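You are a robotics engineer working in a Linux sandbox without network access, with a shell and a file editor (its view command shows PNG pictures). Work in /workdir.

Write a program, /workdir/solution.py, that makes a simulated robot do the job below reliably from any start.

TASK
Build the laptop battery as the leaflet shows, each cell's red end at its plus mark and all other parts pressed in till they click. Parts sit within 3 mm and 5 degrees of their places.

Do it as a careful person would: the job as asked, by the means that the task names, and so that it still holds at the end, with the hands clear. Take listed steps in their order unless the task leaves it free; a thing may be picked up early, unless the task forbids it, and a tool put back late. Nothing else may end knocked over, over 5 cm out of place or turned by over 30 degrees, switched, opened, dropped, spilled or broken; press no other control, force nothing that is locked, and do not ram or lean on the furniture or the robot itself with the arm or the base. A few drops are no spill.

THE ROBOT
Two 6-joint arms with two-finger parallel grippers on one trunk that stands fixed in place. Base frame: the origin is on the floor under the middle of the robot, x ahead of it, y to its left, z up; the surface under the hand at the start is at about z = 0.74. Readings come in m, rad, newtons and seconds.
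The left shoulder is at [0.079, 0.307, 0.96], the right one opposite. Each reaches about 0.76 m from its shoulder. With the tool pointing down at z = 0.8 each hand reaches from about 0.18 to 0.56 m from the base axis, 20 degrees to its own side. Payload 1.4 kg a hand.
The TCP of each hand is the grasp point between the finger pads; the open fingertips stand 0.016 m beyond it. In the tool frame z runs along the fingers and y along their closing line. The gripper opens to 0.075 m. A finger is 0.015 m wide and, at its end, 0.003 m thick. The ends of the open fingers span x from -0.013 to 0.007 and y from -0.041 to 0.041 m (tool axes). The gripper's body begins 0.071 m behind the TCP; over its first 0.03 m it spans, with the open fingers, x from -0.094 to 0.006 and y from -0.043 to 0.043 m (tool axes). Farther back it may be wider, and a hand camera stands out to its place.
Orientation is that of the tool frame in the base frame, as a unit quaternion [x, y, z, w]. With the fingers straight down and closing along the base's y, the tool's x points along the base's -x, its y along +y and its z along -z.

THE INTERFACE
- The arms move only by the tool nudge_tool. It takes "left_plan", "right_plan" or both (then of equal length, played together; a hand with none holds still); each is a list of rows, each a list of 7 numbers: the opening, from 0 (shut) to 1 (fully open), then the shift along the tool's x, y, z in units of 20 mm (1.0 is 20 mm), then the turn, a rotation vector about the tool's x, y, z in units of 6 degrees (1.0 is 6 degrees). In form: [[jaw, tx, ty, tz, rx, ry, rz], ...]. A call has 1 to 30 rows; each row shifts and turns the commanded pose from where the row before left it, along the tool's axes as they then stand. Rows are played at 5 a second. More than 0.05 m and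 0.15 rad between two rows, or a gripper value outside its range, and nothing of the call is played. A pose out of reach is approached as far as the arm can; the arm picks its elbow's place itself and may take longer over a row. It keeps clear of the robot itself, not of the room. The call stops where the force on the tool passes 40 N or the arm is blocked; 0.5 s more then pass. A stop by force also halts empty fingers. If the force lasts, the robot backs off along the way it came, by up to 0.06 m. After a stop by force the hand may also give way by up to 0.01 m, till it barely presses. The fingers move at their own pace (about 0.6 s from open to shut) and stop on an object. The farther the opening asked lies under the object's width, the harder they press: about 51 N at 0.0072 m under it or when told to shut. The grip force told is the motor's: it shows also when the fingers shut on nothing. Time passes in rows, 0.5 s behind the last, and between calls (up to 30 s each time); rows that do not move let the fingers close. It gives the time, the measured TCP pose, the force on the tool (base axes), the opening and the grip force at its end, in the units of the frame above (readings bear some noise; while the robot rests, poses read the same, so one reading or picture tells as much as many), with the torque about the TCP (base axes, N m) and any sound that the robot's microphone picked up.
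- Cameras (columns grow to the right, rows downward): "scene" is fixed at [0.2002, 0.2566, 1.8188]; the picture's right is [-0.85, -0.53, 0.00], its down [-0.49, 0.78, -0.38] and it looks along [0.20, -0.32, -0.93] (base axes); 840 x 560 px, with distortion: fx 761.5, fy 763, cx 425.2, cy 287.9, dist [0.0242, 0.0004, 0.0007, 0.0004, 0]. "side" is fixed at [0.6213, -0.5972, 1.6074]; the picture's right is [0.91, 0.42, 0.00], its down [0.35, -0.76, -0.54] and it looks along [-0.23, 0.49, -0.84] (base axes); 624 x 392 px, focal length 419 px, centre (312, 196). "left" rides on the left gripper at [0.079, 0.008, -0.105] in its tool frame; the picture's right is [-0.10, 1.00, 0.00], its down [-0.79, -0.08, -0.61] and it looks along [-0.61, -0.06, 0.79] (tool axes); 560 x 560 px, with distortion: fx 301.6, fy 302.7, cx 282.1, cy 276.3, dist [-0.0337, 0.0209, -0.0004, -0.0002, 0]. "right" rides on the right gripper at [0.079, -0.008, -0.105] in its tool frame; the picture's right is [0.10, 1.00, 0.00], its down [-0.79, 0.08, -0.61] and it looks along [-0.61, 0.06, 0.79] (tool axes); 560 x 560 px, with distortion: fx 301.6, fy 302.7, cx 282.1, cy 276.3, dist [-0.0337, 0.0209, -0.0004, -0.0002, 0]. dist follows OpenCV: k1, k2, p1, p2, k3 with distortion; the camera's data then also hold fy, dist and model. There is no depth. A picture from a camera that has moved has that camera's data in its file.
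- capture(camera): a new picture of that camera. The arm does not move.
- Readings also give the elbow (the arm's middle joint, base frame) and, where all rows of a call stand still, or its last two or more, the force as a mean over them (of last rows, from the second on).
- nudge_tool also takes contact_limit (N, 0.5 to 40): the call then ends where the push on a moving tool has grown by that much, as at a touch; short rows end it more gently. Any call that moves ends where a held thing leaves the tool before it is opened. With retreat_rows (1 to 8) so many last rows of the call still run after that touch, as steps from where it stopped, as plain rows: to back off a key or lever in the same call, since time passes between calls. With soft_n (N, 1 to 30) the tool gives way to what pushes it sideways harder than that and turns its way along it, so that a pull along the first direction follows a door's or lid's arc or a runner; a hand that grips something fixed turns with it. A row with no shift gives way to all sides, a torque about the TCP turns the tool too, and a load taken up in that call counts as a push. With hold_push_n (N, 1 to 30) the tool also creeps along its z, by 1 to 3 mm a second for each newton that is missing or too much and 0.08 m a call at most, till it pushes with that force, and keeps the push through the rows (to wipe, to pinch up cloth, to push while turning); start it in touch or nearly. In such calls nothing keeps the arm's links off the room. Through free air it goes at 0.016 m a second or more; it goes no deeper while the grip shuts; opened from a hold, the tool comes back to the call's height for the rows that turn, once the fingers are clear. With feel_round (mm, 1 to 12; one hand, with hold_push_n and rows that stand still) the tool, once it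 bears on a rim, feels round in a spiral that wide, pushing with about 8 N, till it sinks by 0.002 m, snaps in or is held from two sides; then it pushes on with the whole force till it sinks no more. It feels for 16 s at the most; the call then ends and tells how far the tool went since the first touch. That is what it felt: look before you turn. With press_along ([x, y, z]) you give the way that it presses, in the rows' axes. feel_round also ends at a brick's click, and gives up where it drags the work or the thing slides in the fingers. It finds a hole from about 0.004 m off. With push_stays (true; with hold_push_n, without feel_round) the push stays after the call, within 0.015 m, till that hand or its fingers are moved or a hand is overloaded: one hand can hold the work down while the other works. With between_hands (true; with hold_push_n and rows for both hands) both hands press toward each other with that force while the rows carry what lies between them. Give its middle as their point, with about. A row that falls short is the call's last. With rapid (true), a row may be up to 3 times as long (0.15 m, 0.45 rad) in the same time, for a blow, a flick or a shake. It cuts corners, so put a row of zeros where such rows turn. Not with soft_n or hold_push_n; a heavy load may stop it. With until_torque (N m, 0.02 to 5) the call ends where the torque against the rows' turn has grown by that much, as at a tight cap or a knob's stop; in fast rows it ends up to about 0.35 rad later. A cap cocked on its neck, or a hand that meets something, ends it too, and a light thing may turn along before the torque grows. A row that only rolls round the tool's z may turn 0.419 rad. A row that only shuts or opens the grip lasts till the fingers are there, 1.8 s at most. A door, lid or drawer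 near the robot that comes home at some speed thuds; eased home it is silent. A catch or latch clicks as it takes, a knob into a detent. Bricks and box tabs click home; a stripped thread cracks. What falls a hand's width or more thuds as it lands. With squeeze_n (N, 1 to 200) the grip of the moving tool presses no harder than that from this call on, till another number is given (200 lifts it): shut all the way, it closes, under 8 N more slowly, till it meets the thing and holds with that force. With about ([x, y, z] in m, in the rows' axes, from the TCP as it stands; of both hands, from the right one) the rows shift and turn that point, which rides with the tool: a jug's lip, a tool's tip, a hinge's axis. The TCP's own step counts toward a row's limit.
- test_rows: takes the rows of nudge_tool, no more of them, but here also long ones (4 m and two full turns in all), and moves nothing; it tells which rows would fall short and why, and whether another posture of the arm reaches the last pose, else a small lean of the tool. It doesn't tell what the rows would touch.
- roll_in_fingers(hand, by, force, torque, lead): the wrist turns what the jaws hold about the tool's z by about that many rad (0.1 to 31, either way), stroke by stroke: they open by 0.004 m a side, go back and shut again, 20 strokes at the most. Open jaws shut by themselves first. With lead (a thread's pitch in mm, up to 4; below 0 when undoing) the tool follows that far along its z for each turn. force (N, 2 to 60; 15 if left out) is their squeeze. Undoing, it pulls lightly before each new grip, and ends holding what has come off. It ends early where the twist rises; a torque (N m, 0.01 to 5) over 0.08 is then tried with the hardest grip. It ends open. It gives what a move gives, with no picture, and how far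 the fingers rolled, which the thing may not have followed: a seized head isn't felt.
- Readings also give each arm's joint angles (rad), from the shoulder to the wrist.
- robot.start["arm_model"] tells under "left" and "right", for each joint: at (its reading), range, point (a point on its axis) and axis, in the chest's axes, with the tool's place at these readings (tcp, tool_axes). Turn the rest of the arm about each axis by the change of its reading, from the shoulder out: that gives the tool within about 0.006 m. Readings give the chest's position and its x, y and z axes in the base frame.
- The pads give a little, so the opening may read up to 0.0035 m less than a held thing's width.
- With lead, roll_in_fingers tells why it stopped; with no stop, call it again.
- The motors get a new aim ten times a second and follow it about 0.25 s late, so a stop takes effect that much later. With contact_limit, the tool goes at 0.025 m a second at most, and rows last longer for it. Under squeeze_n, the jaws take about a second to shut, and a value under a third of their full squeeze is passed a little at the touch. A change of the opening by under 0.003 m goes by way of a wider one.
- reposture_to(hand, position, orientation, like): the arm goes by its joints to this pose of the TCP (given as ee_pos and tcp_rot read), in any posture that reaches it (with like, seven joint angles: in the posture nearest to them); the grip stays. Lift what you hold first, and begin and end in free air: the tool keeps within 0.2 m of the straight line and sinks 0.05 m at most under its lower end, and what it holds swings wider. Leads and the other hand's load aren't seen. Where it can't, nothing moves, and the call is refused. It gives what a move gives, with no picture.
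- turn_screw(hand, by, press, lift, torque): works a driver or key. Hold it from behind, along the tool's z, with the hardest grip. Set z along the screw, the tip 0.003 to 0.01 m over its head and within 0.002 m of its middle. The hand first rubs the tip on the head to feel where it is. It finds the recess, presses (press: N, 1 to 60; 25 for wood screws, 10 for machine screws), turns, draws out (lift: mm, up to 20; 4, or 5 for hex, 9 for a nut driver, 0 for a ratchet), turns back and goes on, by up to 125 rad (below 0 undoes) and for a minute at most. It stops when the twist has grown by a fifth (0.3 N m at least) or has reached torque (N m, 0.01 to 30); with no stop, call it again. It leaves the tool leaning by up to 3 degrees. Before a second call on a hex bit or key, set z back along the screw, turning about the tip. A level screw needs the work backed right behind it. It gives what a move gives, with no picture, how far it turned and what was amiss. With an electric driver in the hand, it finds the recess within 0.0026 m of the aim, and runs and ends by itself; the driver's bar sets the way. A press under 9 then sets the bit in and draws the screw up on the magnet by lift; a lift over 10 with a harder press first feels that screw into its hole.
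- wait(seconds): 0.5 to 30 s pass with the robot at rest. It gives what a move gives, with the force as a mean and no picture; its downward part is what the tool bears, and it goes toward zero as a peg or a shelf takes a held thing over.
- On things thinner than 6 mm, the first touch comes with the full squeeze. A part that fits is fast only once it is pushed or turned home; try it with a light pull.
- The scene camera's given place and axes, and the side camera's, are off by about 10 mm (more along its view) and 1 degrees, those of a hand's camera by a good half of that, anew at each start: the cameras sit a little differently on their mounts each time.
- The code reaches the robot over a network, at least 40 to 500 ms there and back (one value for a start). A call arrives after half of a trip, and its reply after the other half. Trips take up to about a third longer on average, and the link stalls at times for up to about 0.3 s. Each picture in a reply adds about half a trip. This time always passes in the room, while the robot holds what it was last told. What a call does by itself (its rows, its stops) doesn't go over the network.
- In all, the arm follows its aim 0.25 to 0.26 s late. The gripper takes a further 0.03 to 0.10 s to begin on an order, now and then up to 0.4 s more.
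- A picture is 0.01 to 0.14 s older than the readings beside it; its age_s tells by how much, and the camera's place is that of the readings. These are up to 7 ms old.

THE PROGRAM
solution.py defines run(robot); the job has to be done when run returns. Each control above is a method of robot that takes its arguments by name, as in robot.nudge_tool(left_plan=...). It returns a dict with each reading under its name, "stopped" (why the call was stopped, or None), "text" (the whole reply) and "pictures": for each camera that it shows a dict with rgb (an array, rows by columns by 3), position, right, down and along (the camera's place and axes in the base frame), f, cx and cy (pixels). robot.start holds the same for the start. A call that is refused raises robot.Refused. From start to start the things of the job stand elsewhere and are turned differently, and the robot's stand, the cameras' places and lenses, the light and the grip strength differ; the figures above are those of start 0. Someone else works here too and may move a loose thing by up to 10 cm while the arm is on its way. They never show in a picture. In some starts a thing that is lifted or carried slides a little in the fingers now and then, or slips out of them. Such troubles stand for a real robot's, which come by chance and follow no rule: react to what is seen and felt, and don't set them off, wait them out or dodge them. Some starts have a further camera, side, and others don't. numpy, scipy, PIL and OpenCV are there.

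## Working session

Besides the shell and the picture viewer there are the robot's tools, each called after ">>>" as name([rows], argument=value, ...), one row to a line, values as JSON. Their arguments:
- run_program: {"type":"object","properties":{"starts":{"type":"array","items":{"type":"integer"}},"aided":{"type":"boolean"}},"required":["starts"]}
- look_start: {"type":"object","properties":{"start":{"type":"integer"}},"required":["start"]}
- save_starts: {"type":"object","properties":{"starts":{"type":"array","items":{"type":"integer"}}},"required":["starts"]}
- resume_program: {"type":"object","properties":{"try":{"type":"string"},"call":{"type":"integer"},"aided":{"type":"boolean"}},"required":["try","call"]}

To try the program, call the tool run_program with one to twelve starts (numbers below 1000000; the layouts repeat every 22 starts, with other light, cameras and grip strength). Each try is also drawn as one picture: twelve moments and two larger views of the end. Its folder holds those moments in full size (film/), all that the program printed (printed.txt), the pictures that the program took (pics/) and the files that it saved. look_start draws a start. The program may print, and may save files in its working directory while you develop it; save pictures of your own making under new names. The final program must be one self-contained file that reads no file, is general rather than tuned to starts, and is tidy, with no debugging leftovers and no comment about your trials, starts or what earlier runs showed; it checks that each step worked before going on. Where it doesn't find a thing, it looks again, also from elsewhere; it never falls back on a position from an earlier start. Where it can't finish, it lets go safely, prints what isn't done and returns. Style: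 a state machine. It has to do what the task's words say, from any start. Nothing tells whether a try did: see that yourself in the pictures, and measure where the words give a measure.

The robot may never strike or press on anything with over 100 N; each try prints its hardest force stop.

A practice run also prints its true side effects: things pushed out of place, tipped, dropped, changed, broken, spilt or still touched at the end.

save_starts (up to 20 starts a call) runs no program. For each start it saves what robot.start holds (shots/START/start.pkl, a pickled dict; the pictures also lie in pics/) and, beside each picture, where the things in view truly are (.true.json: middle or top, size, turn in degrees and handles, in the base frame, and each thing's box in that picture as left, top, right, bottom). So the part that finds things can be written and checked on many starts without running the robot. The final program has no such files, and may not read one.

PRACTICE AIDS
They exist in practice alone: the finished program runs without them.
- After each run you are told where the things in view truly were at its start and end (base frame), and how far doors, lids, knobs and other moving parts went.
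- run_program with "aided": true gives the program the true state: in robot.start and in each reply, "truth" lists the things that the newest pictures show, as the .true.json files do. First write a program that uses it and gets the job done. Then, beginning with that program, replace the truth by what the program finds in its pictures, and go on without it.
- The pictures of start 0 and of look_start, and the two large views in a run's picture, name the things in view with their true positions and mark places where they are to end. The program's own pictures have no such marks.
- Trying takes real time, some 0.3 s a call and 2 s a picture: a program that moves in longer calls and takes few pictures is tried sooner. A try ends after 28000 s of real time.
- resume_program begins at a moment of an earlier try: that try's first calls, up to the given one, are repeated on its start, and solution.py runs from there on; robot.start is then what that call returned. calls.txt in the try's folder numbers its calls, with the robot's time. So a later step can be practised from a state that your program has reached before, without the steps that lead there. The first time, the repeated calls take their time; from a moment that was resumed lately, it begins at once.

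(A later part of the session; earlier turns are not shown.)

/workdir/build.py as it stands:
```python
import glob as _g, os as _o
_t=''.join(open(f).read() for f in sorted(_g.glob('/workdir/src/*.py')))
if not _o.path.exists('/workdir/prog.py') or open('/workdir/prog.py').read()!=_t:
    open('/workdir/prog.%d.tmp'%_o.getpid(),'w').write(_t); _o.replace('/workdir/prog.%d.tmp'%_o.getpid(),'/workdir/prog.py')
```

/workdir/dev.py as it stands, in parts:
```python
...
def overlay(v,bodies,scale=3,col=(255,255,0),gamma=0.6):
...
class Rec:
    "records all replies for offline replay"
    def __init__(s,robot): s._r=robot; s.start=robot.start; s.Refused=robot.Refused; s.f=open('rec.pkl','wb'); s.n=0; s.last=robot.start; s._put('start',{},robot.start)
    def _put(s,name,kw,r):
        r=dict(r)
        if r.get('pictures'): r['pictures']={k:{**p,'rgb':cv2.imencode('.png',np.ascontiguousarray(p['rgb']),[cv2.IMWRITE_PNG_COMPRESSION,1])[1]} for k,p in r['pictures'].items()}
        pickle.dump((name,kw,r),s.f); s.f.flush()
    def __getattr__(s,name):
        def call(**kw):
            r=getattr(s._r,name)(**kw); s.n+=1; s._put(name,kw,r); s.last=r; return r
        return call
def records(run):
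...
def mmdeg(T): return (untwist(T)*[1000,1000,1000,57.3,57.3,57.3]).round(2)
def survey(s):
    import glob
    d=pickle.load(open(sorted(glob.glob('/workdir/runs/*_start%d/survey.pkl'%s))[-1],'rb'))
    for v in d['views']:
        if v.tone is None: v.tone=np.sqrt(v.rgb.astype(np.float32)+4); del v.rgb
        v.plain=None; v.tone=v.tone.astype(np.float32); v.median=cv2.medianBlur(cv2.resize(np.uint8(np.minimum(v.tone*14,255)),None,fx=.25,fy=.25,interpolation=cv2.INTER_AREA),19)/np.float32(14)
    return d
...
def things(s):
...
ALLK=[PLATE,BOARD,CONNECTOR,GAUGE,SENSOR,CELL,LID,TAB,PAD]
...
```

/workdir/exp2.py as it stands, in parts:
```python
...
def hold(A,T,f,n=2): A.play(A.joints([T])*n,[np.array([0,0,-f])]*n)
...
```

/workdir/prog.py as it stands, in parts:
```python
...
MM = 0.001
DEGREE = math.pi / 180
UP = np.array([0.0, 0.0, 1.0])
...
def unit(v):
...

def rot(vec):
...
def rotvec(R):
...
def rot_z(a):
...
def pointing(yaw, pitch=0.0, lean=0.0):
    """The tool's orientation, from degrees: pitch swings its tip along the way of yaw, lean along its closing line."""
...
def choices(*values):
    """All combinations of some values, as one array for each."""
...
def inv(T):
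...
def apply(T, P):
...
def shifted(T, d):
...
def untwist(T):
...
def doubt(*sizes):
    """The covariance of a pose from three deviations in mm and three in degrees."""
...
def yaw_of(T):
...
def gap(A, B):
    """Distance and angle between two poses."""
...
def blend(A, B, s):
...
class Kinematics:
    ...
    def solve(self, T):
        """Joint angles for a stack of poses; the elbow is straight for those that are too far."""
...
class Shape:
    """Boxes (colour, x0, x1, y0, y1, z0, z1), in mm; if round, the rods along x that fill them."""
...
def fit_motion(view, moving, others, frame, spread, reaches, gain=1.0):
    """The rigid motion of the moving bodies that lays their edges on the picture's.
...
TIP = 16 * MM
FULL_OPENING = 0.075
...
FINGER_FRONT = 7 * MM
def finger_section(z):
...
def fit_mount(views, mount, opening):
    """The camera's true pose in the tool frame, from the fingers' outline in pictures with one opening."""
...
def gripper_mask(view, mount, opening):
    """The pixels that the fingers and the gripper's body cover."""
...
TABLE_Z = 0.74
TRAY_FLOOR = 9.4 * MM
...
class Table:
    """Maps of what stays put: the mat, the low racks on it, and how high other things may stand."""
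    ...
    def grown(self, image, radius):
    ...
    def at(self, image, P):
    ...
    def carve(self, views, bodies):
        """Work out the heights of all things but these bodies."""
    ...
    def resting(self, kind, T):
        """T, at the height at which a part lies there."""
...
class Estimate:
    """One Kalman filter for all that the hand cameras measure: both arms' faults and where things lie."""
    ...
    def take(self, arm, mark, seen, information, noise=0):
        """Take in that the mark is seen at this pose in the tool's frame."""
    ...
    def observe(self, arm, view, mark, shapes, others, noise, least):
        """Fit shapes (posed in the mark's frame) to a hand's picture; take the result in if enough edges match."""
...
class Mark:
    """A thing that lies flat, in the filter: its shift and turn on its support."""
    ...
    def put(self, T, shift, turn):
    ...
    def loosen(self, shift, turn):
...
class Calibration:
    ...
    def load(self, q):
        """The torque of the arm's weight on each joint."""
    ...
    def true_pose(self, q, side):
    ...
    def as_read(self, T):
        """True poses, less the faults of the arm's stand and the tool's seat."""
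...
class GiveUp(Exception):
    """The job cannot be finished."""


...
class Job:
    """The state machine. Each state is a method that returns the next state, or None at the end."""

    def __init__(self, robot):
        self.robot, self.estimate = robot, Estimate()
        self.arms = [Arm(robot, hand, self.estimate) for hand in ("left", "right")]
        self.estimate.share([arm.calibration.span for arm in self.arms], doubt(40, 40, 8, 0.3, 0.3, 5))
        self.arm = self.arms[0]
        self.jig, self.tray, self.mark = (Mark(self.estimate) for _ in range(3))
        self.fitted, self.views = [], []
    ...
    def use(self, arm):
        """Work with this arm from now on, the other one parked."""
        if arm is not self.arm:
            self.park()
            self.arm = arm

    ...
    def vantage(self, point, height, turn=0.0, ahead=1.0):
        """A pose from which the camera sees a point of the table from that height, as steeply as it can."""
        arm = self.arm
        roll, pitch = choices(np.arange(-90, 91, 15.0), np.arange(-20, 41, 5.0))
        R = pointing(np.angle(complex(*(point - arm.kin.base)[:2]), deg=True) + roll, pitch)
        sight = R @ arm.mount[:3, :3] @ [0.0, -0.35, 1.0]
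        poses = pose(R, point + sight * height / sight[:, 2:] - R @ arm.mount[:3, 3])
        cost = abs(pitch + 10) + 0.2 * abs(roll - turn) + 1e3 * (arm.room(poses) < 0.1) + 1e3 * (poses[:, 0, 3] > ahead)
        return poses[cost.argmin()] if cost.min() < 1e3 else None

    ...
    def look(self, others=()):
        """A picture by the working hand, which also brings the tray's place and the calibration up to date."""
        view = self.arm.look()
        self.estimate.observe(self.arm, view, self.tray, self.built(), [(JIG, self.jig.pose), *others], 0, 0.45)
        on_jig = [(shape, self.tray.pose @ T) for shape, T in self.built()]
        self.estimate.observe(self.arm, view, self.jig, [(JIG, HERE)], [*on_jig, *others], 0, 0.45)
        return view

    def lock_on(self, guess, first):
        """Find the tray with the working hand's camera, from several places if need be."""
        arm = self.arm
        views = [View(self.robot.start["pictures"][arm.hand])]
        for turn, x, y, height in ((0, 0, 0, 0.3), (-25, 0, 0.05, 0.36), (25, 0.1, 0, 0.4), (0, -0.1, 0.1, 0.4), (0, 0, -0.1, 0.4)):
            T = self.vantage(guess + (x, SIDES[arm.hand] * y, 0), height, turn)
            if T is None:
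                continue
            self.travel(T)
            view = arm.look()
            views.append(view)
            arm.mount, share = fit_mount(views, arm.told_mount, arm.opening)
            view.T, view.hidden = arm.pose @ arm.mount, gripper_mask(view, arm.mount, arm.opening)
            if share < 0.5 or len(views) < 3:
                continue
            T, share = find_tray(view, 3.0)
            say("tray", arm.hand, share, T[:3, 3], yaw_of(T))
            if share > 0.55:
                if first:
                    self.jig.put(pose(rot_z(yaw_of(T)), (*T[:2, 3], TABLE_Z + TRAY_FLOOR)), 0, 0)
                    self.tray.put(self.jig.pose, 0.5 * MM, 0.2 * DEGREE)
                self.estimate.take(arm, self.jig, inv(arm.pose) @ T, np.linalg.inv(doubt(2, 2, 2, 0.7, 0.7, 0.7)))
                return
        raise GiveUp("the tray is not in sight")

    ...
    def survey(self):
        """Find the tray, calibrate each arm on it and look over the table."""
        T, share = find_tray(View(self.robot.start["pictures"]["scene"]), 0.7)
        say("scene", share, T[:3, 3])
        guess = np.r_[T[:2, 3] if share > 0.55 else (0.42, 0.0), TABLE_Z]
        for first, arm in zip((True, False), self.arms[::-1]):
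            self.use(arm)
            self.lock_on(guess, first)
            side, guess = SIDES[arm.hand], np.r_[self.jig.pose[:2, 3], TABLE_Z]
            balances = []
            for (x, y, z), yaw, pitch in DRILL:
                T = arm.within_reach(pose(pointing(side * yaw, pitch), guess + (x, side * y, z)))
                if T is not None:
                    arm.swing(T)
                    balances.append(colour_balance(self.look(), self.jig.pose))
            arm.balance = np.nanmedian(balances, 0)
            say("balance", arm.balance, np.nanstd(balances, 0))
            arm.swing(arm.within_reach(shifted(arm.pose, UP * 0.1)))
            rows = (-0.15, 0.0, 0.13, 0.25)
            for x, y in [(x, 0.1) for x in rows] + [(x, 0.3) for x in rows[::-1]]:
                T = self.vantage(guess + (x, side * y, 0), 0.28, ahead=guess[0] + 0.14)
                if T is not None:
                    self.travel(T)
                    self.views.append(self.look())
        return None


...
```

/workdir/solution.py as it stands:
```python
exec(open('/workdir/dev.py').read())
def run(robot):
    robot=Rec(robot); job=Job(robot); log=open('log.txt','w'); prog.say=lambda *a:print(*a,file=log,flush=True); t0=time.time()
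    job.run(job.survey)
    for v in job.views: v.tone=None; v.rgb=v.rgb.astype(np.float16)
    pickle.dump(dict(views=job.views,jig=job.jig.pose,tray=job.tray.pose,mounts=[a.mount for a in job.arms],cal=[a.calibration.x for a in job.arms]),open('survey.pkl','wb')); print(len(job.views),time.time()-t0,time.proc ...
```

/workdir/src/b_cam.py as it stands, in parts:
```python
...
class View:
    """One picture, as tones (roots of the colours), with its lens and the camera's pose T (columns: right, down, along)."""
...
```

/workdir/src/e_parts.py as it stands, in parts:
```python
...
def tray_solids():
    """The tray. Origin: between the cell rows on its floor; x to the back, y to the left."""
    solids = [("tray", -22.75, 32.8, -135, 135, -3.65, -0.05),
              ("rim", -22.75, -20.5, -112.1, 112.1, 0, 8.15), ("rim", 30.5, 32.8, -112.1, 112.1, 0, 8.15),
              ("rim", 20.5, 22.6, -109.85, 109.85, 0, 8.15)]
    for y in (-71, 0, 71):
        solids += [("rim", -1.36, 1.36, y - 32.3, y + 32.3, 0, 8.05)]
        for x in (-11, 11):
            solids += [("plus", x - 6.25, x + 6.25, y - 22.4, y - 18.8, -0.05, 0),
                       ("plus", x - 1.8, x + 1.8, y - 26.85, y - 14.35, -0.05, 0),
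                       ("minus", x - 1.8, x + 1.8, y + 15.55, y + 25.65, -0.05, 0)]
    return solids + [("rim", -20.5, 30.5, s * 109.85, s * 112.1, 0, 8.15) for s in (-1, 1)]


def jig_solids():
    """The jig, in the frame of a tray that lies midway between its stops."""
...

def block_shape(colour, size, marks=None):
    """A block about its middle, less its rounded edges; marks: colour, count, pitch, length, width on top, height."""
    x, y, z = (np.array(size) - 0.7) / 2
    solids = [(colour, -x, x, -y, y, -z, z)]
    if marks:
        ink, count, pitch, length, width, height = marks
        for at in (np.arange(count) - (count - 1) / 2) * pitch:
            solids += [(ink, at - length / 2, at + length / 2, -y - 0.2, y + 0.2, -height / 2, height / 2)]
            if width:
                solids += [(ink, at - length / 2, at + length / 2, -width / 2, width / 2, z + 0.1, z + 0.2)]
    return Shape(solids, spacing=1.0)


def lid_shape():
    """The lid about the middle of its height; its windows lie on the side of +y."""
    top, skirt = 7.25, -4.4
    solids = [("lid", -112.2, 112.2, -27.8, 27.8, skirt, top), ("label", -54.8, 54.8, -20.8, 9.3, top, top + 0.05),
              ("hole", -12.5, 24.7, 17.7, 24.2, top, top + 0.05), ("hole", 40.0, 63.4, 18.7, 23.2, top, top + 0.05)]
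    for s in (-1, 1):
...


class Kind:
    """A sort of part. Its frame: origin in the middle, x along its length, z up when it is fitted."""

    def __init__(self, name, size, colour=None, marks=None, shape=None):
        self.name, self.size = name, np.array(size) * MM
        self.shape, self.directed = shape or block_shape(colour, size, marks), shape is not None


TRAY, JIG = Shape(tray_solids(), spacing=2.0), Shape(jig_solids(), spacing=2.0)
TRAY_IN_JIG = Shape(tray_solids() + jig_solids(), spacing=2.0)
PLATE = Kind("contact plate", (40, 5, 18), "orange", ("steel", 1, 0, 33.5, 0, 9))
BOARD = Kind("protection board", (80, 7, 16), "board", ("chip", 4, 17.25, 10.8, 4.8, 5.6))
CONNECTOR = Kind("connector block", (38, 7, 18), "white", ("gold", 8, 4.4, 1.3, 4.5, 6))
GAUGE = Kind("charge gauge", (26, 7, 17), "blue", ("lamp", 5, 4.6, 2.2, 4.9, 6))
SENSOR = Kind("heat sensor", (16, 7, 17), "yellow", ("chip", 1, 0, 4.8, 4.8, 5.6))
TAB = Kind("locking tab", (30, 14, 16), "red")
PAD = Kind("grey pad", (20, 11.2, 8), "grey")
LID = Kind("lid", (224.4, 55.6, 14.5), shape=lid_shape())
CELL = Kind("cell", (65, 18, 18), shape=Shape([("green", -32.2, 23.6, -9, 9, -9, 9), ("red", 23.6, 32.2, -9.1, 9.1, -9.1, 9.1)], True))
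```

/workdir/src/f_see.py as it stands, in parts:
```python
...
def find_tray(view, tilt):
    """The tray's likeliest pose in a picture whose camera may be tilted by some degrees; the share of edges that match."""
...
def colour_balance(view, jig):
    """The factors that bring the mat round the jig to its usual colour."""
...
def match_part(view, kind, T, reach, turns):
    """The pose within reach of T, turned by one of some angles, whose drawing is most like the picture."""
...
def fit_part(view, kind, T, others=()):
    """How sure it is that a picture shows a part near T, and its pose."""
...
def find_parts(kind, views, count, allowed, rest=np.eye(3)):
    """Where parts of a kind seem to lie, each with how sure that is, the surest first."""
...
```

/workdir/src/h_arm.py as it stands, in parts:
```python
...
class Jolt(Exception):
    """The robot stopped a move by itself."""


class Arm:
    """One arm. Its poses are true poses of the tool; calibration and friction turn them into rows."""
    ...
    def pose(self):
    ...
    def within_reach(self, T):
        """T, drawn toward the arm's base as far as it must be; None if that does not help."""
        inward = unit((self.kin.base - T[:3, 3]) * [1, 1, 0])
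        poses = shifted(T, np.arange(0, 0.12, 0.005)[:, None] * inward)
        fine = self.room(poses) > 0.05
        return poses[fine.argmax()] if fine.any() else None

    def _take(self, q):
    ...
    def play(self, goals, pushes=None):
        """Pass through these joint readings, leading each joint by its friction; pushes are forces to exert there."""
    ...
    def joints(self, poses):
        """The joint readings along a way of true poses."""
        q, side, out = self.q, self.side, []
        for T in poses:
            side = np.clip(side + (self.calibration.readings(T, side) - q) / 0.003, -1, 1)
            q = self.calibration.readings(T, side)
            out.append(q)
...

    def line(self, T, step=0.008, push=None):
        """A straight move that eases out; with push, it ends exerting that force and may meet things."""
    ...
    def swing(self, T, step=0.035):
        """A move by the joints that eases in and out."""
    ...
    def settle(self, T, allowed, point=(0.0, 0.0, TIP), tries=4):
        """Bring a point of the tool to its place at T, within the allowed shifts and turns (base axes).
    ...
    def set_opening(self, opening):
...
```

```bash
cd /workdir; python - <<'E'
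p='/workdir/src/e_parts.py'; s=open(p).read()
a=s.index('class Kind:')
s=s[:a]+'''class Kind:
    """A sort of part. Its frame: origin in the middle, x along its length, z up when it is fitted.

    In mm: lift is how far over its underside the fingertips grip it, rim how far over its seat it may catch,
    drop how far over its seat it is let go, and slack how far the fingers then open."""

    def __init__(self, name, size, shape, lift=9.5, rim=8.15, drop=1.5, slack=5.0):
        self.name, self.size, self.directed = name, np.array(size) * MM, isinstance(shape, Shape)
        self.shape = shape if self.directed else block_shape(size, *shape)
        self.lift, self.rim, self.drop, self.slack = lift * MM, rim * MM, drop * MM, slack * MM


class Seat:
    """A part's place in the tray (mm, degrees), the ways in which it may go in, and what each costs."""

    def __init__(self, kind, x, y, yaw, floor=0.0):
        self.kind, self.pose = kind, pose(rot_z(yaw * DEGREE), np.array([x, y, floor]) * MM + UP * kind.size[2] / 2)
        flip, roll = choices((0, 180)[:2 - kind.directed], (0, -7, 7, -14, 14) if kind is CELL else (0, -3, 3))
        self.ways = self.pose @ pose(Rotation.from_euler("ZX", np.c_[flip, roll], degrees=True).as_matrix())
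        self.costs = abs(roll) * (0.6 if kind is CELL else 5.0)
        if kind is CELL:
            self.ways[:, 0, 3] -= 1.2 * MM


TRAY, JIG = Shape(tray_solids(), spacing=2.0), Shape(jig_solids(), spacing=2.0)
TRAY_IN_JIG = Shape(tray_solids() + jig_solids(), spacing=2.0)
PLATE = Kind("contact plate", (40, 5, 18), ("orange", ("steel", 1, 0, 33.5, 0, 9)), slack=6)
BOARD = Kind("protection board", (80, 7, 16), ("board", ("chip", 4, 17.25, 10.8, 4.8, 5.6)))
CONNECTOR = Kind("connector block", (38, 7, 18), ("white", ("gold", 8, 4.4, 1.3, 4.5, 6)))
GAUGE = Kind("charge gauge", (26, 7, 17), ("blue", ("lamp", 5, 4.6, 2.2, 4.9, 6)))
SENSOR = Kind("heat sensor", (16, 7, 17), ("yellow", ("chip", 1, 0, 4.8, 4.8, 5.6)))
CELL = Kind("cell", (65, 18, 18), cell_shape(), lift=6, rim=17, drop=7, slack=3)
LID = Kind("lid", (224.4, 55.6, 14.5), lid_shape(), lift=3, rim=3, drop=0, slack=9)
TAB = Kind("locking tab", (30, 14, 16), ("red",), rim=4.5, drop=0, slack=3)
PAD = Kind("grey pad", (20, 11.2, 8), ("grey",), lift=3, rim=3.5, drop=0, slack=6)

LEAFLET = ([Seat(PLATE, 0, y, 0) for y in (-106.5, -35.5, 35.5, 106.5)]
           + [Seat(kind, 26.5, y, 90) for kind, y in ((BOARD, 63.7), (CONNECTOR, -5.95), (GAUGE, -51.6), (SENSOR, -89.4))]
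           + [Seat(CELL, x, y, -90) for y in (-71, 0, 71) for x in (11, -11)]
           + [Seat(LID, 5, 0, -90, floor=6.7)]
           + [Seat(TAB, 5, y, 0) for y in (-125, 125)]
           + [Seat(PAD, -0.75, y, 90, floor=21.3) for y in (-91.2, 91.2)])
'''
s=s.replace("def block_shape(colour, size, marks=None):","def block_shape(size, colour, marks=None):")
s=s.replace('''def lid_shape():''','''def cell_shape():
    """A cell about its middle, its red end toward +x."""
    return Shape([("green", -32.2, 23.6, -9, 9, -9, 9), ("red", 23.6, 32.2, -9.1, 9.1, -9.1, 9.1)], round_=True)


def lid_shape():''')
s=s.replace('''"""The tray. Origin: between the cell rows on its floor; x to the back, y to the left."""''','''"""The tray. Origin: between the cell rows on its floor; x toward the channel, plus marks toward -y."""''')
open(p,'w').write(s)

p='/workdir/src/h_arm.py'; s=open(p).read()
s=s.replace('''    """The robot stopped a move by itself."""''','''    """A move was stopped by the robot, or could not be made."""''')
s=s.replace('''        q, side, out = self.q, self.side, []
        for T in poses:
''','''        if self.room(np.array(poses)).min() < -0.04:
            raise Jolt("out of reach")
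        q, side, out = self.q, self.side, []
        for T in poses:
''')
s=s.replace('''"""T, drawn toward the arm's base as far as it must be; None if that does not help."""''','''"""T, drawn toward the arm's base as far as it must be."""''')
s=s.replace('''        fine = self.room(poses) > 0.05
        return poses[fine.argmax()] if fine.any() else None
''','''        return poses[np.minimum(self.room(poses), 0.05).argmax()]
''')
open(p,'w').write(s)
E
cat > src/k_plan.py <<'E'


# ---------------------------------------------------------------- planning (costs are in points; 30 is a detour)

DETOUR = 30.0


def finger_points(opening):
    """Points on the fingers (tool frame), for one opening or a stack of them."""
    z, share, side, outer = choices(np.array([16, 12, 6, -1, -10, -22, -38, -50, -62]) * MM, np.linspace(0, 1, 4), (-1, 1), (0, 1))
    thick, back = finger_section(z)
    y = side * (np.asarray(opening)[..., None] / 2 + outer * thick)
    return np.stack(np.broadcast_arrays(back + share * (FINGER_FRONT - back), y, z), -1)


def bulk_points():
    """Points on the gripper's body and its camera (tool frame)."""
    slabs = [choices(np.linspace(-0.094, 0.006, 6), np.linspace(-half, half, count), [z])
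             for half, count, z in ((0.045, 5, -0.071), (0.08, 8, -0.1), (0.05, 4, -0.16))]
    slabs += [choices([x], (-0.03, 0.0, 0.03), [z]) for x, z in ((0.062, -0.118), (0.079, -0.105), (0.094, -0.094), (0.108, -0.115))]
    return np.vstack([np.stack(slab, -1) for slab in slabs])


BULK = bulk_points()


def placed(poses, points):
    return points @ poses[..., :3, :3].swapaxes(-1, -2) + poses[..., None, :3, 3]


def backed(T, distance):
    """Tool poses, drawn back along the fingers."""
    return shifted(T, -distance * T[..., :3, 2])


def reach_cost(arm, poses, others):
    room = np.minimum(arm.room(poses), arm.room(others))
    return np.where(room > 0.03, 60 * np.maximum(0.2 - room, 0), np.inf)


def table_cost(poses):
    """The cost of the gripper's body coming near the table."""
    lowest = placed(poses, BULK)[..., 2].min(-1) - TABLE_Z
    return np.maximum(0.012 - lowest, 0) * 500 + np.maximum(0.002 - lowest, 0) * 6000


class Surroundings:
    """What the hand may run into: the table's maps, the jig and posed shapes."""

    def __init__(self, table, bodies):
        self.table, self.bodies = table, bodies

    def crowding(self, P, margin):
        """The cost of sets of points (the last axis but one) coming within the margin of the bodies."""
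        cost, low, high = np.zeros(P.shape[:-2]), P.reshape(-1, 3).min(0), P.reshape(-1, 3).max(0)
        near = P[..., 2] < TABLE_Z + 0.04 + margin
        for shape, T in self.bodies:
            corners = apply(T, shape.corners)
            if (corners.max(0) > low - margin).all() and (corners.min(0) < high + margin).all():
                beyond = abs(apply(inv(T), P[near]) - (shape.least + shape.most) / 2) - shape.size / 2
                if shape.round:
                    beyond[:, 1:] = np.hypot(*(beyond[:, 1:] + shape.size[1:] / 2).T)[:, None] - shape.size[1] / 2
                away = np.full(near.shape, np.inf)
                away[near] = beyond.max(1)
                away = away.min(-1)
                cost += 8 * np.clip(1 - away / margin, 0, 1) + 12 * np.clip(-away / MM, 0, 5)
        return cost

    def cost(self, poses, points, margin):
        """The cost of the hand, with these further points, standing at each of the poses."""
        P = placed(poses, points)
        P = np.concatenate([P, placed(poses, BULK)], -2)
        height, cost = P[..., 2] - TABLE_Z, table_cost(poses) + 500 * np.maximum(0.13 - P[..., 0].min(-1), 0)
        for heights, weight in ((self.table.heights, 1000), (self.table.near_heights, 300)):
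            top = self.table.at(heights, P)
            cost += weight * np.clip(np.where(top > 0, top + 0.005 - height, 0).max(-1), 0, 0.04)
        return cost + self.crowding(P, margin)


class Part:
    """A loose part, and the tool poses at which a grip on it has failed."""

    def __init__(self, kind, T):
        self.kind, self.pose, self.failures = kind, T, []


class Grips:
    """The ways to grip a part: the tool's pose in the part's frame before (pick) and after (hold) the fingers shut."""

    def __init__(self, kind, P):
        rows, upright, height = [], P[2, 2] > 0.9, abs(P[2, :3]) @ kind.size
        level = np.argsort(abs(P[2, :3]))[:2]
        for axis, run in zip(level, kind.size[level[::-1]]):
            if kind.size[axis] < 0.07:
                skews = np.array([0, -5, 5, -10, 10, -18, 18, -25, 25][:9 if run > kind.size[axis] else 3])
                alongs = np.array([0, -0.5, 0.5, -1, 1][:1 if run < 0.035 else 5]) * (run / 2 - 0.012)
                rows.append(np.stack(choices([axis], [run], (0, 180), np.arange(-54, 55, 6), alongs, skews, (0, -5, 5), (12, 6)), 1))
        axis, run, flip, pitch, along, skew, lean, slack = np.vstack(rows).T
        axis = axis.astype(int)
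        self.width = kind.size[axis]
        self.opening = np.minimum(self.width / np.cos(skew * DEGREE) + 0.025 * abs(np.tan(skew * DEGREE)) + slack * MM, FULL_OPENING)
        heading = np.degrees(np.arctan2(P[1, axis], P[0, axis])) - 90 + flip
        lift = kind.lift if upright else min(kind.lift, height / 2 - 1.5 * MM)

        def tool(skew, lean):
            R = pointing(heading + skew, pitch, lean)
            lowest = placed(pose(R), finger_points(self.opening)[:, :16])[..., 2].min(1)
            place = P[:3, 3] - R @ [1 * MM, 0, 13 * MM] + along[:, None] * pointing(heading)[..., 0]
            place[:, 2] = P[2, 3] - height / 2 + lift - lowest
            return inv(P) @ pose(R, place)

        self.pick, self.hold = tool(skew, lean), tool(0 * skew, 0 * lean)
        self.fit_to_seat = upright & (axis == 1) & (abs(pitch) <= 30) & (abs(skew) <= 10)
        self.cost = (0.25 * abs(pitch) + 0.02 * np.maximum(abs(pitch) - 30, 0) ** 2 + abs(skew) * (0.3 + 6 * run) + 0.8 * abs(lean)
                     + 40 * abs(along) / run + 1.2 * np.maximum(12 - (self.opening - self.width) / MM, 0) + 5 * (axis != 1))
        standing = shifted(self.hold, UP * (TABLE_Z + kind.size[2] / 2))
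        tips = placed(standing, finger_points(self.width)[:, :16])[..., 2].min(1) - TABLE_Z
        self.cost += np.where(axis == 2, np.inf, 0 if upright else table_cost(standing) + 5000 * np.maximum(MM - tips, 0))


def seating_costs(arm, seat, tray, holds, around=None):
    """For each hold and each way into the seat, what it costs; with around, the neighbours count too."""
    kind = seat.kind
    poses = shifted(tray @ seat.ways @ holds[:, None], UP * kind.drop)
    cost = seat.costs + reach_cost(arm, poses, shifted(poses, UP * (kind.rim + 0.02)))
    cost += 0.3 * np.degrees(np.arccos(np.clip(-holds[:, None, 2, 2], -1, 1)))
    return cost + (around.cost(poses, finger_points(kind.size[1] + kind.slack), 1.5 * MM) if around else 0)


class Pick:
    """The cheapest way for an arm to take a part to a seat, at once (direct) or by way of a free spot."""

    def __init__(self, arm, part, seat, tray, around, bound):
        self.arm, self.part, self.cost = arm, part, bound
        grips = Grips(part.kind, part.pose)
        poses = part.pose @ grips.pick
        own = grips.cost + reach_cost(arm, poses, backed(poses, 0.05))
        for T in part.failures:
            own += 15 * np.exp(-((poses[:, :3, :3] - T[:3, :3]) ** 2).sum((1, 2)) / 0.3)
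        seating = np.full(len(own), np.inf)
        k = grips.fit_to_seat & (own < bound)
        seating[k] = seating_costs(arm, seat, tray, grips.hold[k]).min(1)
        least = own + np.minimum(seating, DETOUR)
        for k in np.array_split(np.argsort(least), len(least) // 120):
            if least[k[0]] >= self.cost:
                break
            seating[k] += np.where(seating[k] < DETOUR, seating_costs(arm, seat, tray, grips.hold[k], around).min(1), np.inf)
            seating[k] -= np.where(np.isfinite(seating[k]), least[k] - own[k], 0)
            cost = own[k] + around.cost(poses[k], finger_points(grips.opening[k]), 4 * MM) + np.minimum(seating[k], DETOUR)
            if cost.min() < self.cost:
                best, self.cost = k[cost.argmin()], cost.min()
                self.grip, self.opening, self.width = grips.pick[best], grips.opening[best], grips.width[best]
                self.direct = seating[best] < DETOUR


def free_spot(arm, hold, width, seat, arms, tray, around):
    """Where to stand a held part so that one of the arms can take it to its seat from there."""
    kind, table = seat.kind, around.table
    x, y, yaw = choices(np.arange(-0.18, 0.2, 0.02), np.arange(-0.24, 0.25, 0.04), np.arange(0, 360, 30))
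    spots = tray @ pose(Rotation.from_euler("z", yaw[:, None], degrees=True).as_matrix(), np.c_[x, y, 0 * x])
    spots[:, 2, 3] = TABLE_Z + kind.size[2] / 2
    body = np.stack(choices(np.linspace(-0.5, 0.5, 3 + int(kind.size[0] / 0.012)), (-0.5, 0.0, 0.5), [0.0]), -1) * kind.size
    bare = table.mat & ~table.grown(table.racks | table.jig, 0.02)
    cost = reach_cost(arm, spots @ hold, shifted(spots @ hold, UP * 0.03)) + 20 * np.hypot(x, y)
    k = np.isfinite(cost) & table.at(bare, placed(spots, body)).all(1)
    spots, cost = spots[k], cost[k] + around.crowding(placed(spots[k], body), 0.03) * 3 if k.any() else cost[k]
    grips, onward = Grips(kind, pose(None, UP * TABLE_Z)), np.full(len(spots), 2 * DETOUR)
    for other in arms:
        k = np.nonzero(grips.fit_to_seat & (abs(grips.pick - grips.hold).max((1, 2)) < 1e-6))[0]
        after = grips.cost[k] + seating_costs(other, seat, tray, grips.hold[k], around).min(1) + 4 * (other is not arm)
        for grip, price in zip(grips.pick[k][np.argsort(after)[:24]], np.sort(after)):
            onward = np.minimum(onward, price + reach_cost(other, spots @ grip, backed(spots @ grip, 0.05)))
    k = np.argsort(cost + onward)[:300]
    cost = cost[k] + onward[k] + around.cost(spots[k] @ hold, finger_points(width + 0.012), 6 * MM) if len(k) else []
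    return spots[k[np.argmin(cost)]] if len(k) else None
E
cat > src/m_job.py <<'E'


# ---------------------------------------------------------------- the job

class GiveUp(Exception):
    """The job cannot be finished."""


HERE = np.eye(4)
SIDES = {"left": 1, "right": -1}
DRILL = (((-0.04, 0.06, 0.15), 0, 0), ((-0.01, 0.08, 0.08), -90, 0), ((0.0, 0.0, 0.06), -40, 10),
         ((0.0, 0.05, 0.06), 0, 20), ((0.0, 0.10, 0.07), 45, 0), ((0.0, 0.03, 0.06), -90, 20))
SWEEP = ([(x, 0.1) for x in (-0.15, 0.0, 0.13, 0.25)] + [(x, 0.3) for x in (0.25, 0.13, 0.0, -0.15)]
         + [(x, 0.46) for x in (-0.13, 0.0, 0.13)])
FINE = np.r_[0.5 * MM, 0.5 * MM, 1.2 * MM, 0.7 * DEGREE, 0.7 * DEGREE, 0.3 * DEGREE]
COARSE = FINE * [2.5, 2.5, 1, 2, 2, 4]
SURE = 0.25


class Workplace:
    """The arms, what is known of the things before them, and the skills that the states are made of."""

    def __init__(self, robot):
        self.robot, self.estimate = robot, Estimate()
        self.arms = [Arm(robot, hand, self.estimate) for hand in ("left", "right")]
        self.estimate.share([arm.calibration.span for arm in self.arms], doubt(40, 40, 8, 0.3, 0.3, 5))
        self.arm = self.arms[0]
        self.jig, self.tray, self.mark = (Mark(self.estimate) for _ in range(3))
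        self.table, self.loose, self.fitted = None, [], []
        self.pick, self.hold = None, None

    # ------------------------------------------------------------ what stands where

    def built(self, frame=HERE):
        return [(TRAY, frame)] + [(seat.kind.shape, frame @ seat.pose) for seat in self.fitted]

    def bodies(self, but=None):
        loose = [(part.kind.shape, part.pose) for part in self.loose if part is not but]
        return self.built(self.tray.pose) + [(JIG, self.jig.pose)] + loose

    def around(self, but=None):
        return Surroundings(self.table, self.bodies(but))

    def held_pose(self):
        return self.arm.pose @ inv(self.hold)

    def holding(self):
        width = self.pick.width
        return max(0.4 * width, width - 4.5 * MM) < self.arm.opening < width + 2 * MM

    # ------------------------------------------------------------ moving about

    def use(self, arm):
        """Work with this arm from now on, the other one parked."""
        if arm is not self.arm:
            self.park()
            self.arm = arm

    def park(self):
        side = SIDES[self.arm.hand]
        self.travel(pose(pointing(side * 35), (0.24, side * 0.43, TABLE_Z + 0.23)))

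    def travel(self, goal):
        """Go to a pose by the lowest way that clears all things."""
        arm, start = self.arm, self.arm.pose
        points = finger_points(max(arm.opening, arm.jaw * FULL_OPENING))
        if self.hold is not None:
            points = np.vstack([points, apply(inv(self.hold), self.pick.part.kind.shape.corners)])
        ways = []
        for height in (0.03, 0.055, 0.08, 0.11, 0.15) if self.table else (0.15,):
            ends = [arm.within_reach(shifted(T, UP * max(TABLE_Z + height - apply(T, points)[:, 2].min(), 0))) for T in (start, goal)]
            first, last = arm.kin.solve(arm.calibration.as_read(np.array(ends)))
            way = np.array([arm.calibration.true_pose(first + s * (last - first), 0 * first) for s in np.linspace(0, 1, 25)])
            cost = 100 * height + 1000 * max(-arm.room(np.array(ends)).min(), 0)
            if self.table:
                lowest = placed(way, points)[..., 2].min() - TABLE_Z
                cost += self.around().cost(way, points, 0.015).max() + 2000 * max(0.025 - lowest, 0)
            ways.append((cost, ends))
        up, over = min(ways, key=lambda way: way[0])[1]
        if gap(start, up)[0] > 4 * MM:
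            arm.line(up, 0.02)
        if gap(over, goal)[0] > 4 * MM:
            arm.swing(over)
            arm.line(goal, 0.02)
        else:
            arm.swing(goal)

    def rise(self, height):
        self.arm.line(self.arm.within_reach(shifted(self.arm.pose, UP * height)))

    def vantage(self, arm, point, height, turn=0.0, ahead=1.0):
        """A pose from which the camera sees a point of the table from that height, as steeply as it can."""
        roll, pitch = choices(np.arange(-90, 91, 15.0), np.arange(-20, 41, 5.0))
        R = pointing(np.angle(complex(*(point - arm.kin.base)[:2]), deg=True) + roll, pitch)
        sight = R @ arm.mount[:3, :3] @ [0.0, -0.35, 1.0]
        poses = pose(R, point + sight * height / sight[:, 2:] - R @ arm.mount[:3, 3])
        cost = abs(pitch + 10) + 0.2 * abs(roll - turn) + 1e3 * (arm.room(poses) < 0.1) + 1e3 * (poses[:, 0, 3] > ahead)
        if self.table:
            cost += 5 * self.around().cost(poses, finger_points(FULL_OPENING), 0.02)
        return poses[cost.argmin()] if cost.min() < 1e3 else None

    # ------------------------------------------------------------ looking

    def look(self, others=()):
        """A picture by the working hand, which also brings the tray's place and the calibration up to date."""
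        view, others = self.arm.look(), list(others)
        if self.hold is not None:
            others.append((self.pick.part.kind.shape, self.held_pose()))
        a = self.estimate.observe(self.arm, view, self.tray, self.built(), [(JIG, self.jig.pose)] + others, 0, 0.45)
        b = self.estimate.observe(self.arm, view, self.jig, [(JIG, HERE)], self.built(self.tray.pose) + others, 0, 0.45)
        say("  look", a, b, untwist(inv(self.jig.pose) @ self.tray.pose)[[0, 1, 5]] * [1e3, 1e3, 57.3], view=view)
        return view

    def lock_on(self, guess, first):
        """Find the tray with the working hand's camera, from several places if need be."""
        arm = self.arm
        views = [View(self.robot.start["pictures"][arm.hand])]
        for turn, x, y, height in ((0, 0, 0, 0.3), (-25, 0, 0.05, 0.36), (25, 0.1, 0, 0.4), (0, -0.1, 0.1, 0.4), (0, 0, -0.1, 0.4)):
            T = self.vantage(arm, guess + (x, SIDES[arm.hand] * y, 0), height, turn)
            if T is None:
                continue
            self.travel(T)
            view = arm.look()
            views.append(view)
            arm.mount, share = fit_mount(views, arm.told_mount, arm.opening)
            view.T, view.hidden = arm.pose @ arm.mount, gripper_mask(view, arm.mount, arm.opening)
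            if share < 0.5 or len(views) < 3:
                continue
            T, share = find_tray(view, 3.0)
            say("  tray", arm.hand, share, T[:3, 3], yaw_of(T))
            if share > 0.55:
                if first:
                    self.jig.put(pose(rot_z(yaw_of(T)), (*T[:2, 3], TABLE_Z + TRAY_FLOOR)), 0, 0)
                    self.tray.put(self.jig.pose, 0.5 * MM, 0.2 * DEGREE)
                self.estimate.take(arm, self.jig, inv(arm.pose) @ T, np.linalg.inv(doubt(2, 2, 2, 0.7, 0.7, 0.7)))
                return
        raise GiveUp("the tray is not in sight")

    def calibrate(self):
        """Look at the tray from many postures, so as to learn the arm's faults and the camera's colours."""
        arm, side, balances = self.arm, SIDES[self.arm.hand], []
        for (x, y, z), yaw, pitch in DRILL:
            T = arm.within_reach(pose(pointing(side * yaw, pitch), np.r_[self.jig.pose[:2, 3], TABLE_Z] + (x, side * y, z)))
            if arm.room(T) > 0.04:
                arm.swing(T)
                balances.append(colour_balance(self.look(), self.jig.pose))
        arm.balance = np.nanmedian(balances, 0)

    def spot_parts(self, kind, views, count):
        """Add up to so many parts of a kind that the views show and that are not yet known."""
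        known = [part.pose[:2, 3] for part in self.loose]

        def allowed(P):
            free = ~self.table.at(self.table.jig if kind.directed else self.table.bulky, P)
            return free & np.all([np.linalg.norm(P - place, axis=-1) > 0.012 for place in known], 0)

        found = find_parts(kind, views, count, allowed)
        say("  found", kind.name, [(round(sure, 2), T[:2, 3].round(3).tolist(), round(yaw_of(T) / DEGREE)) for sure, T in found[:count + 1]])
        parts = [Part(kind, self.table.resting(kind, T)) for sure, T in found[:count] if sure > SURE]
        self.loose += parts
        return parts

    def locate(self, reach=0.0):
        """Measure where the part to be picked lies, seeking it within the reach; false if it is not there."""
        arm, part = self.arm, self.pick.part
        kind, view = part.kind, self.look([(part.kind.shape, part.pose)])
        others, T = self.bodies(part), self.mark.pose
        fits = [fit_part(view, kind, T, others)]
        if reach and fits[0][0] < 0.5:
            fits.append(fit_part(view, kind, match_part(view, kind, T, reach, np.arange(-24, 25, 8)), others))
        sure, seen = max(fits, key=lambda fit: fit[0])
        say("  locate", sure, untwist(inv(T) @ seen) * ([1e3] * 3 + [57.3] * 3), shown=[(kind.shape, seen)])
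        if sure < SURE:
            return False
        if gap(seen, T)[0] > 4 * MM or gap(seen, T)[1] > 5 * DEGREE:
            turn = rotvec(seen[:3, :3] @ T[:3, :3].T)[2]
            self.mark.put(pose(rot_z(turn) @ T[:3, :3], (*seen[:2, 3], T[2, 3])), 6 * MM, 5 * DEGREE)
        in_tool = inv(arm.pose) @ self.mark.pose
        ray = unit(in_tool[:3, 3] - arm.mount[:3, 3])
        noise = carry(in_tool) @ doubt(0.1, 0.1, 0.1, 1.5, 1.5, 0.5) @ carry(in_tool).T
        noise[:3, :3] += np.outer(ray, ray) * (3 * MM) ** 2
        self.estimate.observe(arm, view, self.mark, [(kind.shape, HERE)], others, noise, 0.4)
        part.pose = self.mark.pose
        return True

    def watch_hold(self):
        """Look at the held part and note how it sits in the fingers; gives how far it has slid."""
        view, shape, P = self.look(), self.pick.part.kind.shape, self.held_pose()
        view.T = self.arm.pose @ self.arm.mount
        grip = self.arm.pose @ pose(None, (0, 0, 0.012))
        M, share, _ = fit_motion(view, [(shape, P)], [], grip, doubt(2, 0.3, 1, 0.1, 0.5, 0.3), [8, 4, 2])
        say("  hold", share, untwist(inv(P) @ M @ P) * ([1e3] * 3 + [57.3] * 3), self.arm.opening, shown=[(shape, M @ P)])
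        if share < 0.4:
            return np.inf
        self.hold = inv(M @ P) @ self.arm.pose
        return gap(P, M @ P)[0]

    def inspect(self, seat):
        """How sure a new picture makes it that the seat's part is there, and its pose relative to the seat."""
        view = self.look([(seat.kind.shape, self.tray.pose @ seat.pose)])
        T = self.tray.pose @ seat.pose
        sure, seen = fit_part(view, seat.kind, T, self.bodies())
        say("  inspect", sure, untwist(inv(T) @ seen) * ([1e3] * 3 + [57.3] * 3), shown=[(seat.kind.shape, seen)])
        return sure, inv(T) @ seen

    # ------------------------------------------------------------ touching

    def land(self, goal):
        """Lower the held part into its seat; true if it does not catch on the rim."""
        arm, kind = self.arm, self.pick.part.kind
        T = goal @ self.hold
        arm.line(shifted(T, UP * (kind.rim + 3 * MM)), 0.004)
        arm.settle(shifted(T, UP * (kind.rim + 2.5 * MM)), FINE, inv(self.hold)[:3, 3], 3)
        say("  settled", goal=goal)
        arm.line(shifted(T, UP * (kind.rim - 5.5 * MM)), 0.003, push=(0, 0, 0))
        self.tray.loosen(1.5 * MM, 0.6 * DEGREE)
        say("  landed", goal=goal)
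        return self.held_pose()[2, 3] - goal[2, 3] < kind.rim - min(3 * MM, 0.55 * kind.rim)

    def rub(self, goal):
        """Slide the held part about on the rim under a light weight; true when it sinks in."""
        arm, landed, force = self.arm, self.held_pose()[2, 3], 0.6
        start = (inv(goal) @ self.held_pose())[:2, 3]
        across, along = (-np.sign(start[k] + 1e-9) * goal[:3, k] * [1, 1, 0] for k in (1, 0))
        ways = [along, -along] if self.pick.part.kind is CELL else [across, along, -across, -along]
        for way in ways:
            for _ in range(6):
                offset = (self.held_pose() - goal)[:3, 3] @ way
                if offset > 2.5 * MM:
                    break
                aim = shifted(goal, way * (offset + MM) + UP * (landed - MM - goal[2, 3])) @ self.hold
                arm.play(arm.joints([blend(arm.pose, aim, s) for s in (0.5, 1)]), [way * force * s - 2.5 * UP for s in (0.7, 1)])
                say("  rub", way * force, goal=goal)
                if self.held_pose()[2, 3] < landed - 1.8 * MM:
                    return True
                force += 0.4
            force = max(0.6, force - 0.8)
        return False

    def let_go(self, slack, height):
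        """Open the fingers and draw them off; gives where the part was held last."""
        P = self.held_pose()
        self.hold = None
        self.arm.set_opening(self.pick.width + slack)
        say("  opened")
        self.rise(height)
        return P

    def tap(self, seat, along, forces):
        """Press on the seat's part with the shut fingertips; gives how far over its place its top was felt."""
        arm, R = self.arm, self.pressing
        tip = np.array([1.5 * MM - 5.4 * MM * np.clip(R[2, 0] / 0.2, -1, 1), 0, TIP])
        T = pose(R, apply(self.tray.pose @ seat.pose, (along, 0, seat.kind.size[2] / 2)) - R @ tip)
        arm.line(shifted(T, UP * (seat.kind.rim + 4 * MM)))
        arm.set_opening(0)
        arm.settle(shifted(T, UP * (seat.kind.rim + 3 * MM)), COARSE * [0.7, 0.7, 2, 1, 1, 1], tip, 2)
        arm.line(T, 0.003, push=-UP)
        heights = []
        for force in forces + (4, 0):
            arm.play(arm.joints([T]) * 2, [-UP * force] * 2)
            heights.append(apply(arm.pose, tip)[2] - apply(T, tip)[2])
            say("  tap", force, (apply(arm.pose, tip) - apply(T, tip)) * 1e3)
        self.tray.loosen(0.7 * MM, 0.3 * DEGREE)
        self.rise(0.02)
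        return min(heights)

    def clicked(self):
        clicks = [sound for sound in self.arm.sounds if "snap" in sound or "pop" in sound]
        return bool(clicks) and "snap" in clicks[-1]


class Job(Workplace):
    """The state machine. Each state is a method that returns the next state, or None at the end."""

    def __init__(self, robot):
        super().__init__(robot)
        self.seats, self.tries, self.jolts, self.lost_at = list(LEAFLET), 0, 0, None

    def run(self, state):
        while state:
            say("STATE", state.__name__, job=self)
            try:
                state = state()
            except Jolt as jolt:
                say("  JOLT", jolt)
                state = self.recover

    def survey(self):
        """Find the tray, calibrate each arm on it and look over the table."""
        T, share = find_tray(View(self.robot.start["pictures"]["scene"]), 0.7)
        guess, views = np.r_[T[:2, 3] if share > 0.55 else (0.42, 0.0), TABLE_Z], []
        for first, arm in zip((True, False), self.arms[::-1]):
            self.use(arm)
            self.lock_on(guess, first)
            self.calibrate()
            guess = np.r_[self.jig.pose[:2, 3], TABLE_Z]
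            for x, y in SWEEP:
                T = self.vantage(arm, guess + (x, SIDES[arm.hand] * y, 0), 0.28 if y < 0.4 else 0.32, ahead=guess[0] + 0.14)
                if T is not None:
                    self.travel(T)
                    views.append(self.look())
        say("  views", views=views)
        self.table = Table(views, self.jig.pose)
        kinds = [seat.kind for seat in self.seats]
        for kind in dict.fromkeys(kinds):
            self.spot_parts(kind, views, kinds.count(kind))
        self.table.carve(views, [(part.kind.shape, part.pose) for part in self.loose])
        return self.choose

    def choose(self):
        """Pick the part, the arm and the grip for the next seat."""
        if not self.seats:
            return self.finish
        seat, self.tries, self.pick = self.seats[0], self.tries + 1, None
        if self.tries > 14:
            raise GiveUp(f"the {seat.kind.name} would not go in")
        bound = 300.0
        for part in self.loose:
            for arm in sorted(self.arms, key=lambda arm: arm is not self.arm) if part.kind is seat.kind else ():
                change = 3 * (arm is not self.arm)
                pick = Pick(arm, part, seat, self.tray.pose, self.around(part), bound - change)
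                if pick.cost < bound - change:
                    self.pick, bound = pick, pick.cost + change
        say("  pick", pick=self.pick)
        return self.approach if self.pick else self.search

    def search(self):
        """Look for a part of the kind that is needed: first where one was lost, then all over the table."""
        kind, middle = self.seats[0].kind, np.r_[self.jig.pose[:2, 3], TABLE_Z]
        near = middle if self.lost_at is None else np.r_[self.lost_at[:2], TABLE_Z]
        points = [middle + (x, side * y, 0) for x, y in SWEEP for side in (1, -1) if y < 0.4]
        points = [near, near] + sorted(points, key=lambda point: np.linalg.norm(point - near))
        views = []
        for number, point in enumerate(points):
            arms = sorted(self.arms, key=lambda arm: np.linalg.norm((point - arm.kin.base)[:2]) + 0.1 * (arm is not self.arm))
            T = self.vantage(arms[0], point, 0.27, 40 * (-1) ** (number + self.tries))
            if T is not None:
                self.use(arms[0])
                self.arm.jaw = 1.0
                self.travel(T)
                views = views[-3:] + [self.look()]
                if number and self.spot_parts(kind, views, 1):
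                    break
        self.lost_at = None
        return self.choose

    def lose(self, place):
        """Strike the part that was to be picked off the list, and seek it round that place."""
        self.loose, self.hold, self.lost_at = [part for part in self.loose if part is not self.pick.part], None, place
        return self.search

    def approach(self):
        """Bring the open hand over the part and make sure that it is still there."""
        pick, before = self.pick, self.pick.part.pose
        self.use(pick.arm)
        self.arm.jaw = pick.opening / FULL_OPENING
        self.mark.put(before, 5 * MM, 5 * DEGREE)
        self.travel(backed(before @ pick.grip, 0.05))
        if not self.locate(0.015):
            return self.lose(before[:3, 3])
        moved, turned = gap(before, pick.part.pose)
        return self.choose if moved > 0.01 or turned > 12 * DEGREE else self.grip

    def grip(self):
        """Lower the fingers round the part, shut them and lift it."""
        arm, pick, part = self.arm, self.pick, self.pick.part
        down = -(part.pose @ pick.grip)[2, 2]
        for distance in ((part.kind.size[2] - part.kind.lift + 7 * MM) / down, 0.0):
            arm.line(backed(part.pose @ pick.grip, distance), 0.008 if distance else 0.004)
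            if not self.locate():
                arm.line(backed(arm.pose, 0.04))
                return self.lose(part.pose[:3, 3])
            arm.settle(backed(part.pose @ pick.grip, distance), COARSE, tries=2)
        part.failures.append(arm.pose)
        arm.set_opening(0)
        seen = inv(arm.pose) @ part.pose
        say("  gripped", arm.opening, untwist(inv(part.pose @ pick.grip) @ arm.pose) * ([1e3] * 3 + [57.3] * 3))
        if not self.holding():
            arm.set_opening(pick.opening)
            arm.line(backed(arm.pose, 0.04))
            return self.choose
        across = seen[:3, abs(seen[1, :3]).argmax()]
        seen = pose(rot(np.cross(across * np.sign(across[1]), (0, 1, 0)))) @ shifted(seen, (0, 0, -0.012))
        self.hold = inv(shifted(seen, (0, -seen[1, 3], 0.012)))
        self.loose.remove(part)
        self.rise(0.03)
        slid = self.watch_hold()
        return self.carry if pick.direct and slid < 3 * MM else self.set_down

    def carry(self):
        """Take the part to its seat and let it in."""
        seat, arm = self.seats[0], self.arm
        costs = seating_costs(arm, seat, self.tray.pose, self.hold[None], self.around())[0]
        if costs.min() > 3 * DETOUR:
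            return self.set_down
        kind, way = seat.kind, seat.ways[costs.argmin()]
        self.travel(shifted(self.tray.pose @ way @ self.hold, UP * (kind.rim + 0.02)))
        slid = self.watch_hold()
        for _ in range(4):
            arm.line(shifted(self.tray.pose @ way @ self.hold, UP * (kind.rim + 7 * MM)), 0.006)
            if slid + self.watch_hold() > 3 * MM:
                return self.set_down
            goal, arm.sounds = self.tray.pose @ way, []
            if self.land(goal) or self.rub(goal):
                break
        goal = shifted(goal, (self.held_pose() - goal)[:3, 3] * [0.5, 0.5, 0])
        arm.line(shifted(goal @ self.hold, UP * kind.drop), 0.003, push=(0, 0, 0))
        say("  down", goal=goal)
        self.pressing = arm.pose[:3, :3]
        self.pick.part.pose = self.let_go(kind.slack, kind.size[2] - kind.lift + 0.014)
        return self.check

    def set_down(self):
        """Stand the part on a free spot of the mat, to be gripped anew."""
        arm, part = self.arm, self.pick.part
        spot = free_spot(arm, self.hold, self.pick.width, self.seats[0], self.arms, self.tray.pose, self.around())
        if spot is None:
            raise GiveUp(f"there is no room to put the {part.kind.name} down")
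        self.travel(shifted(spot @ self.hold, UP * 0.03))
        self.watch_hold()
        arm.line(shifted(spot @ self.hold, UP * 0.006))
        arm.line(shifted(spot @ self.hold, -UP * 0.004), 0.003, push=(0, 0, 0))
        say("  stood", goal=spot)
        left = self.let_go(0.01, 0.03)
        part.pose, part.failures = pose(spot[:3, :3], (*left[:2, 3], spot[2, 3])), []
        self.loose.append(part)
        return self.choose

    def check(self):
        """See that the part stands in its seat."""
        seat = self.seats[0]
        sure, offset = self.inspect(seat)
        if self.clicked() or sure > SURE and np.linalg.norm(offset[:2, 3]) < 5 * MM:
            return self.tick_off if seat.kind is CELL else self.press
        self.loose.append(self.pick.part)
        return self.choose

    def press(self):
        """Press the part in till it clicks."""
        seat = self.seats[0]
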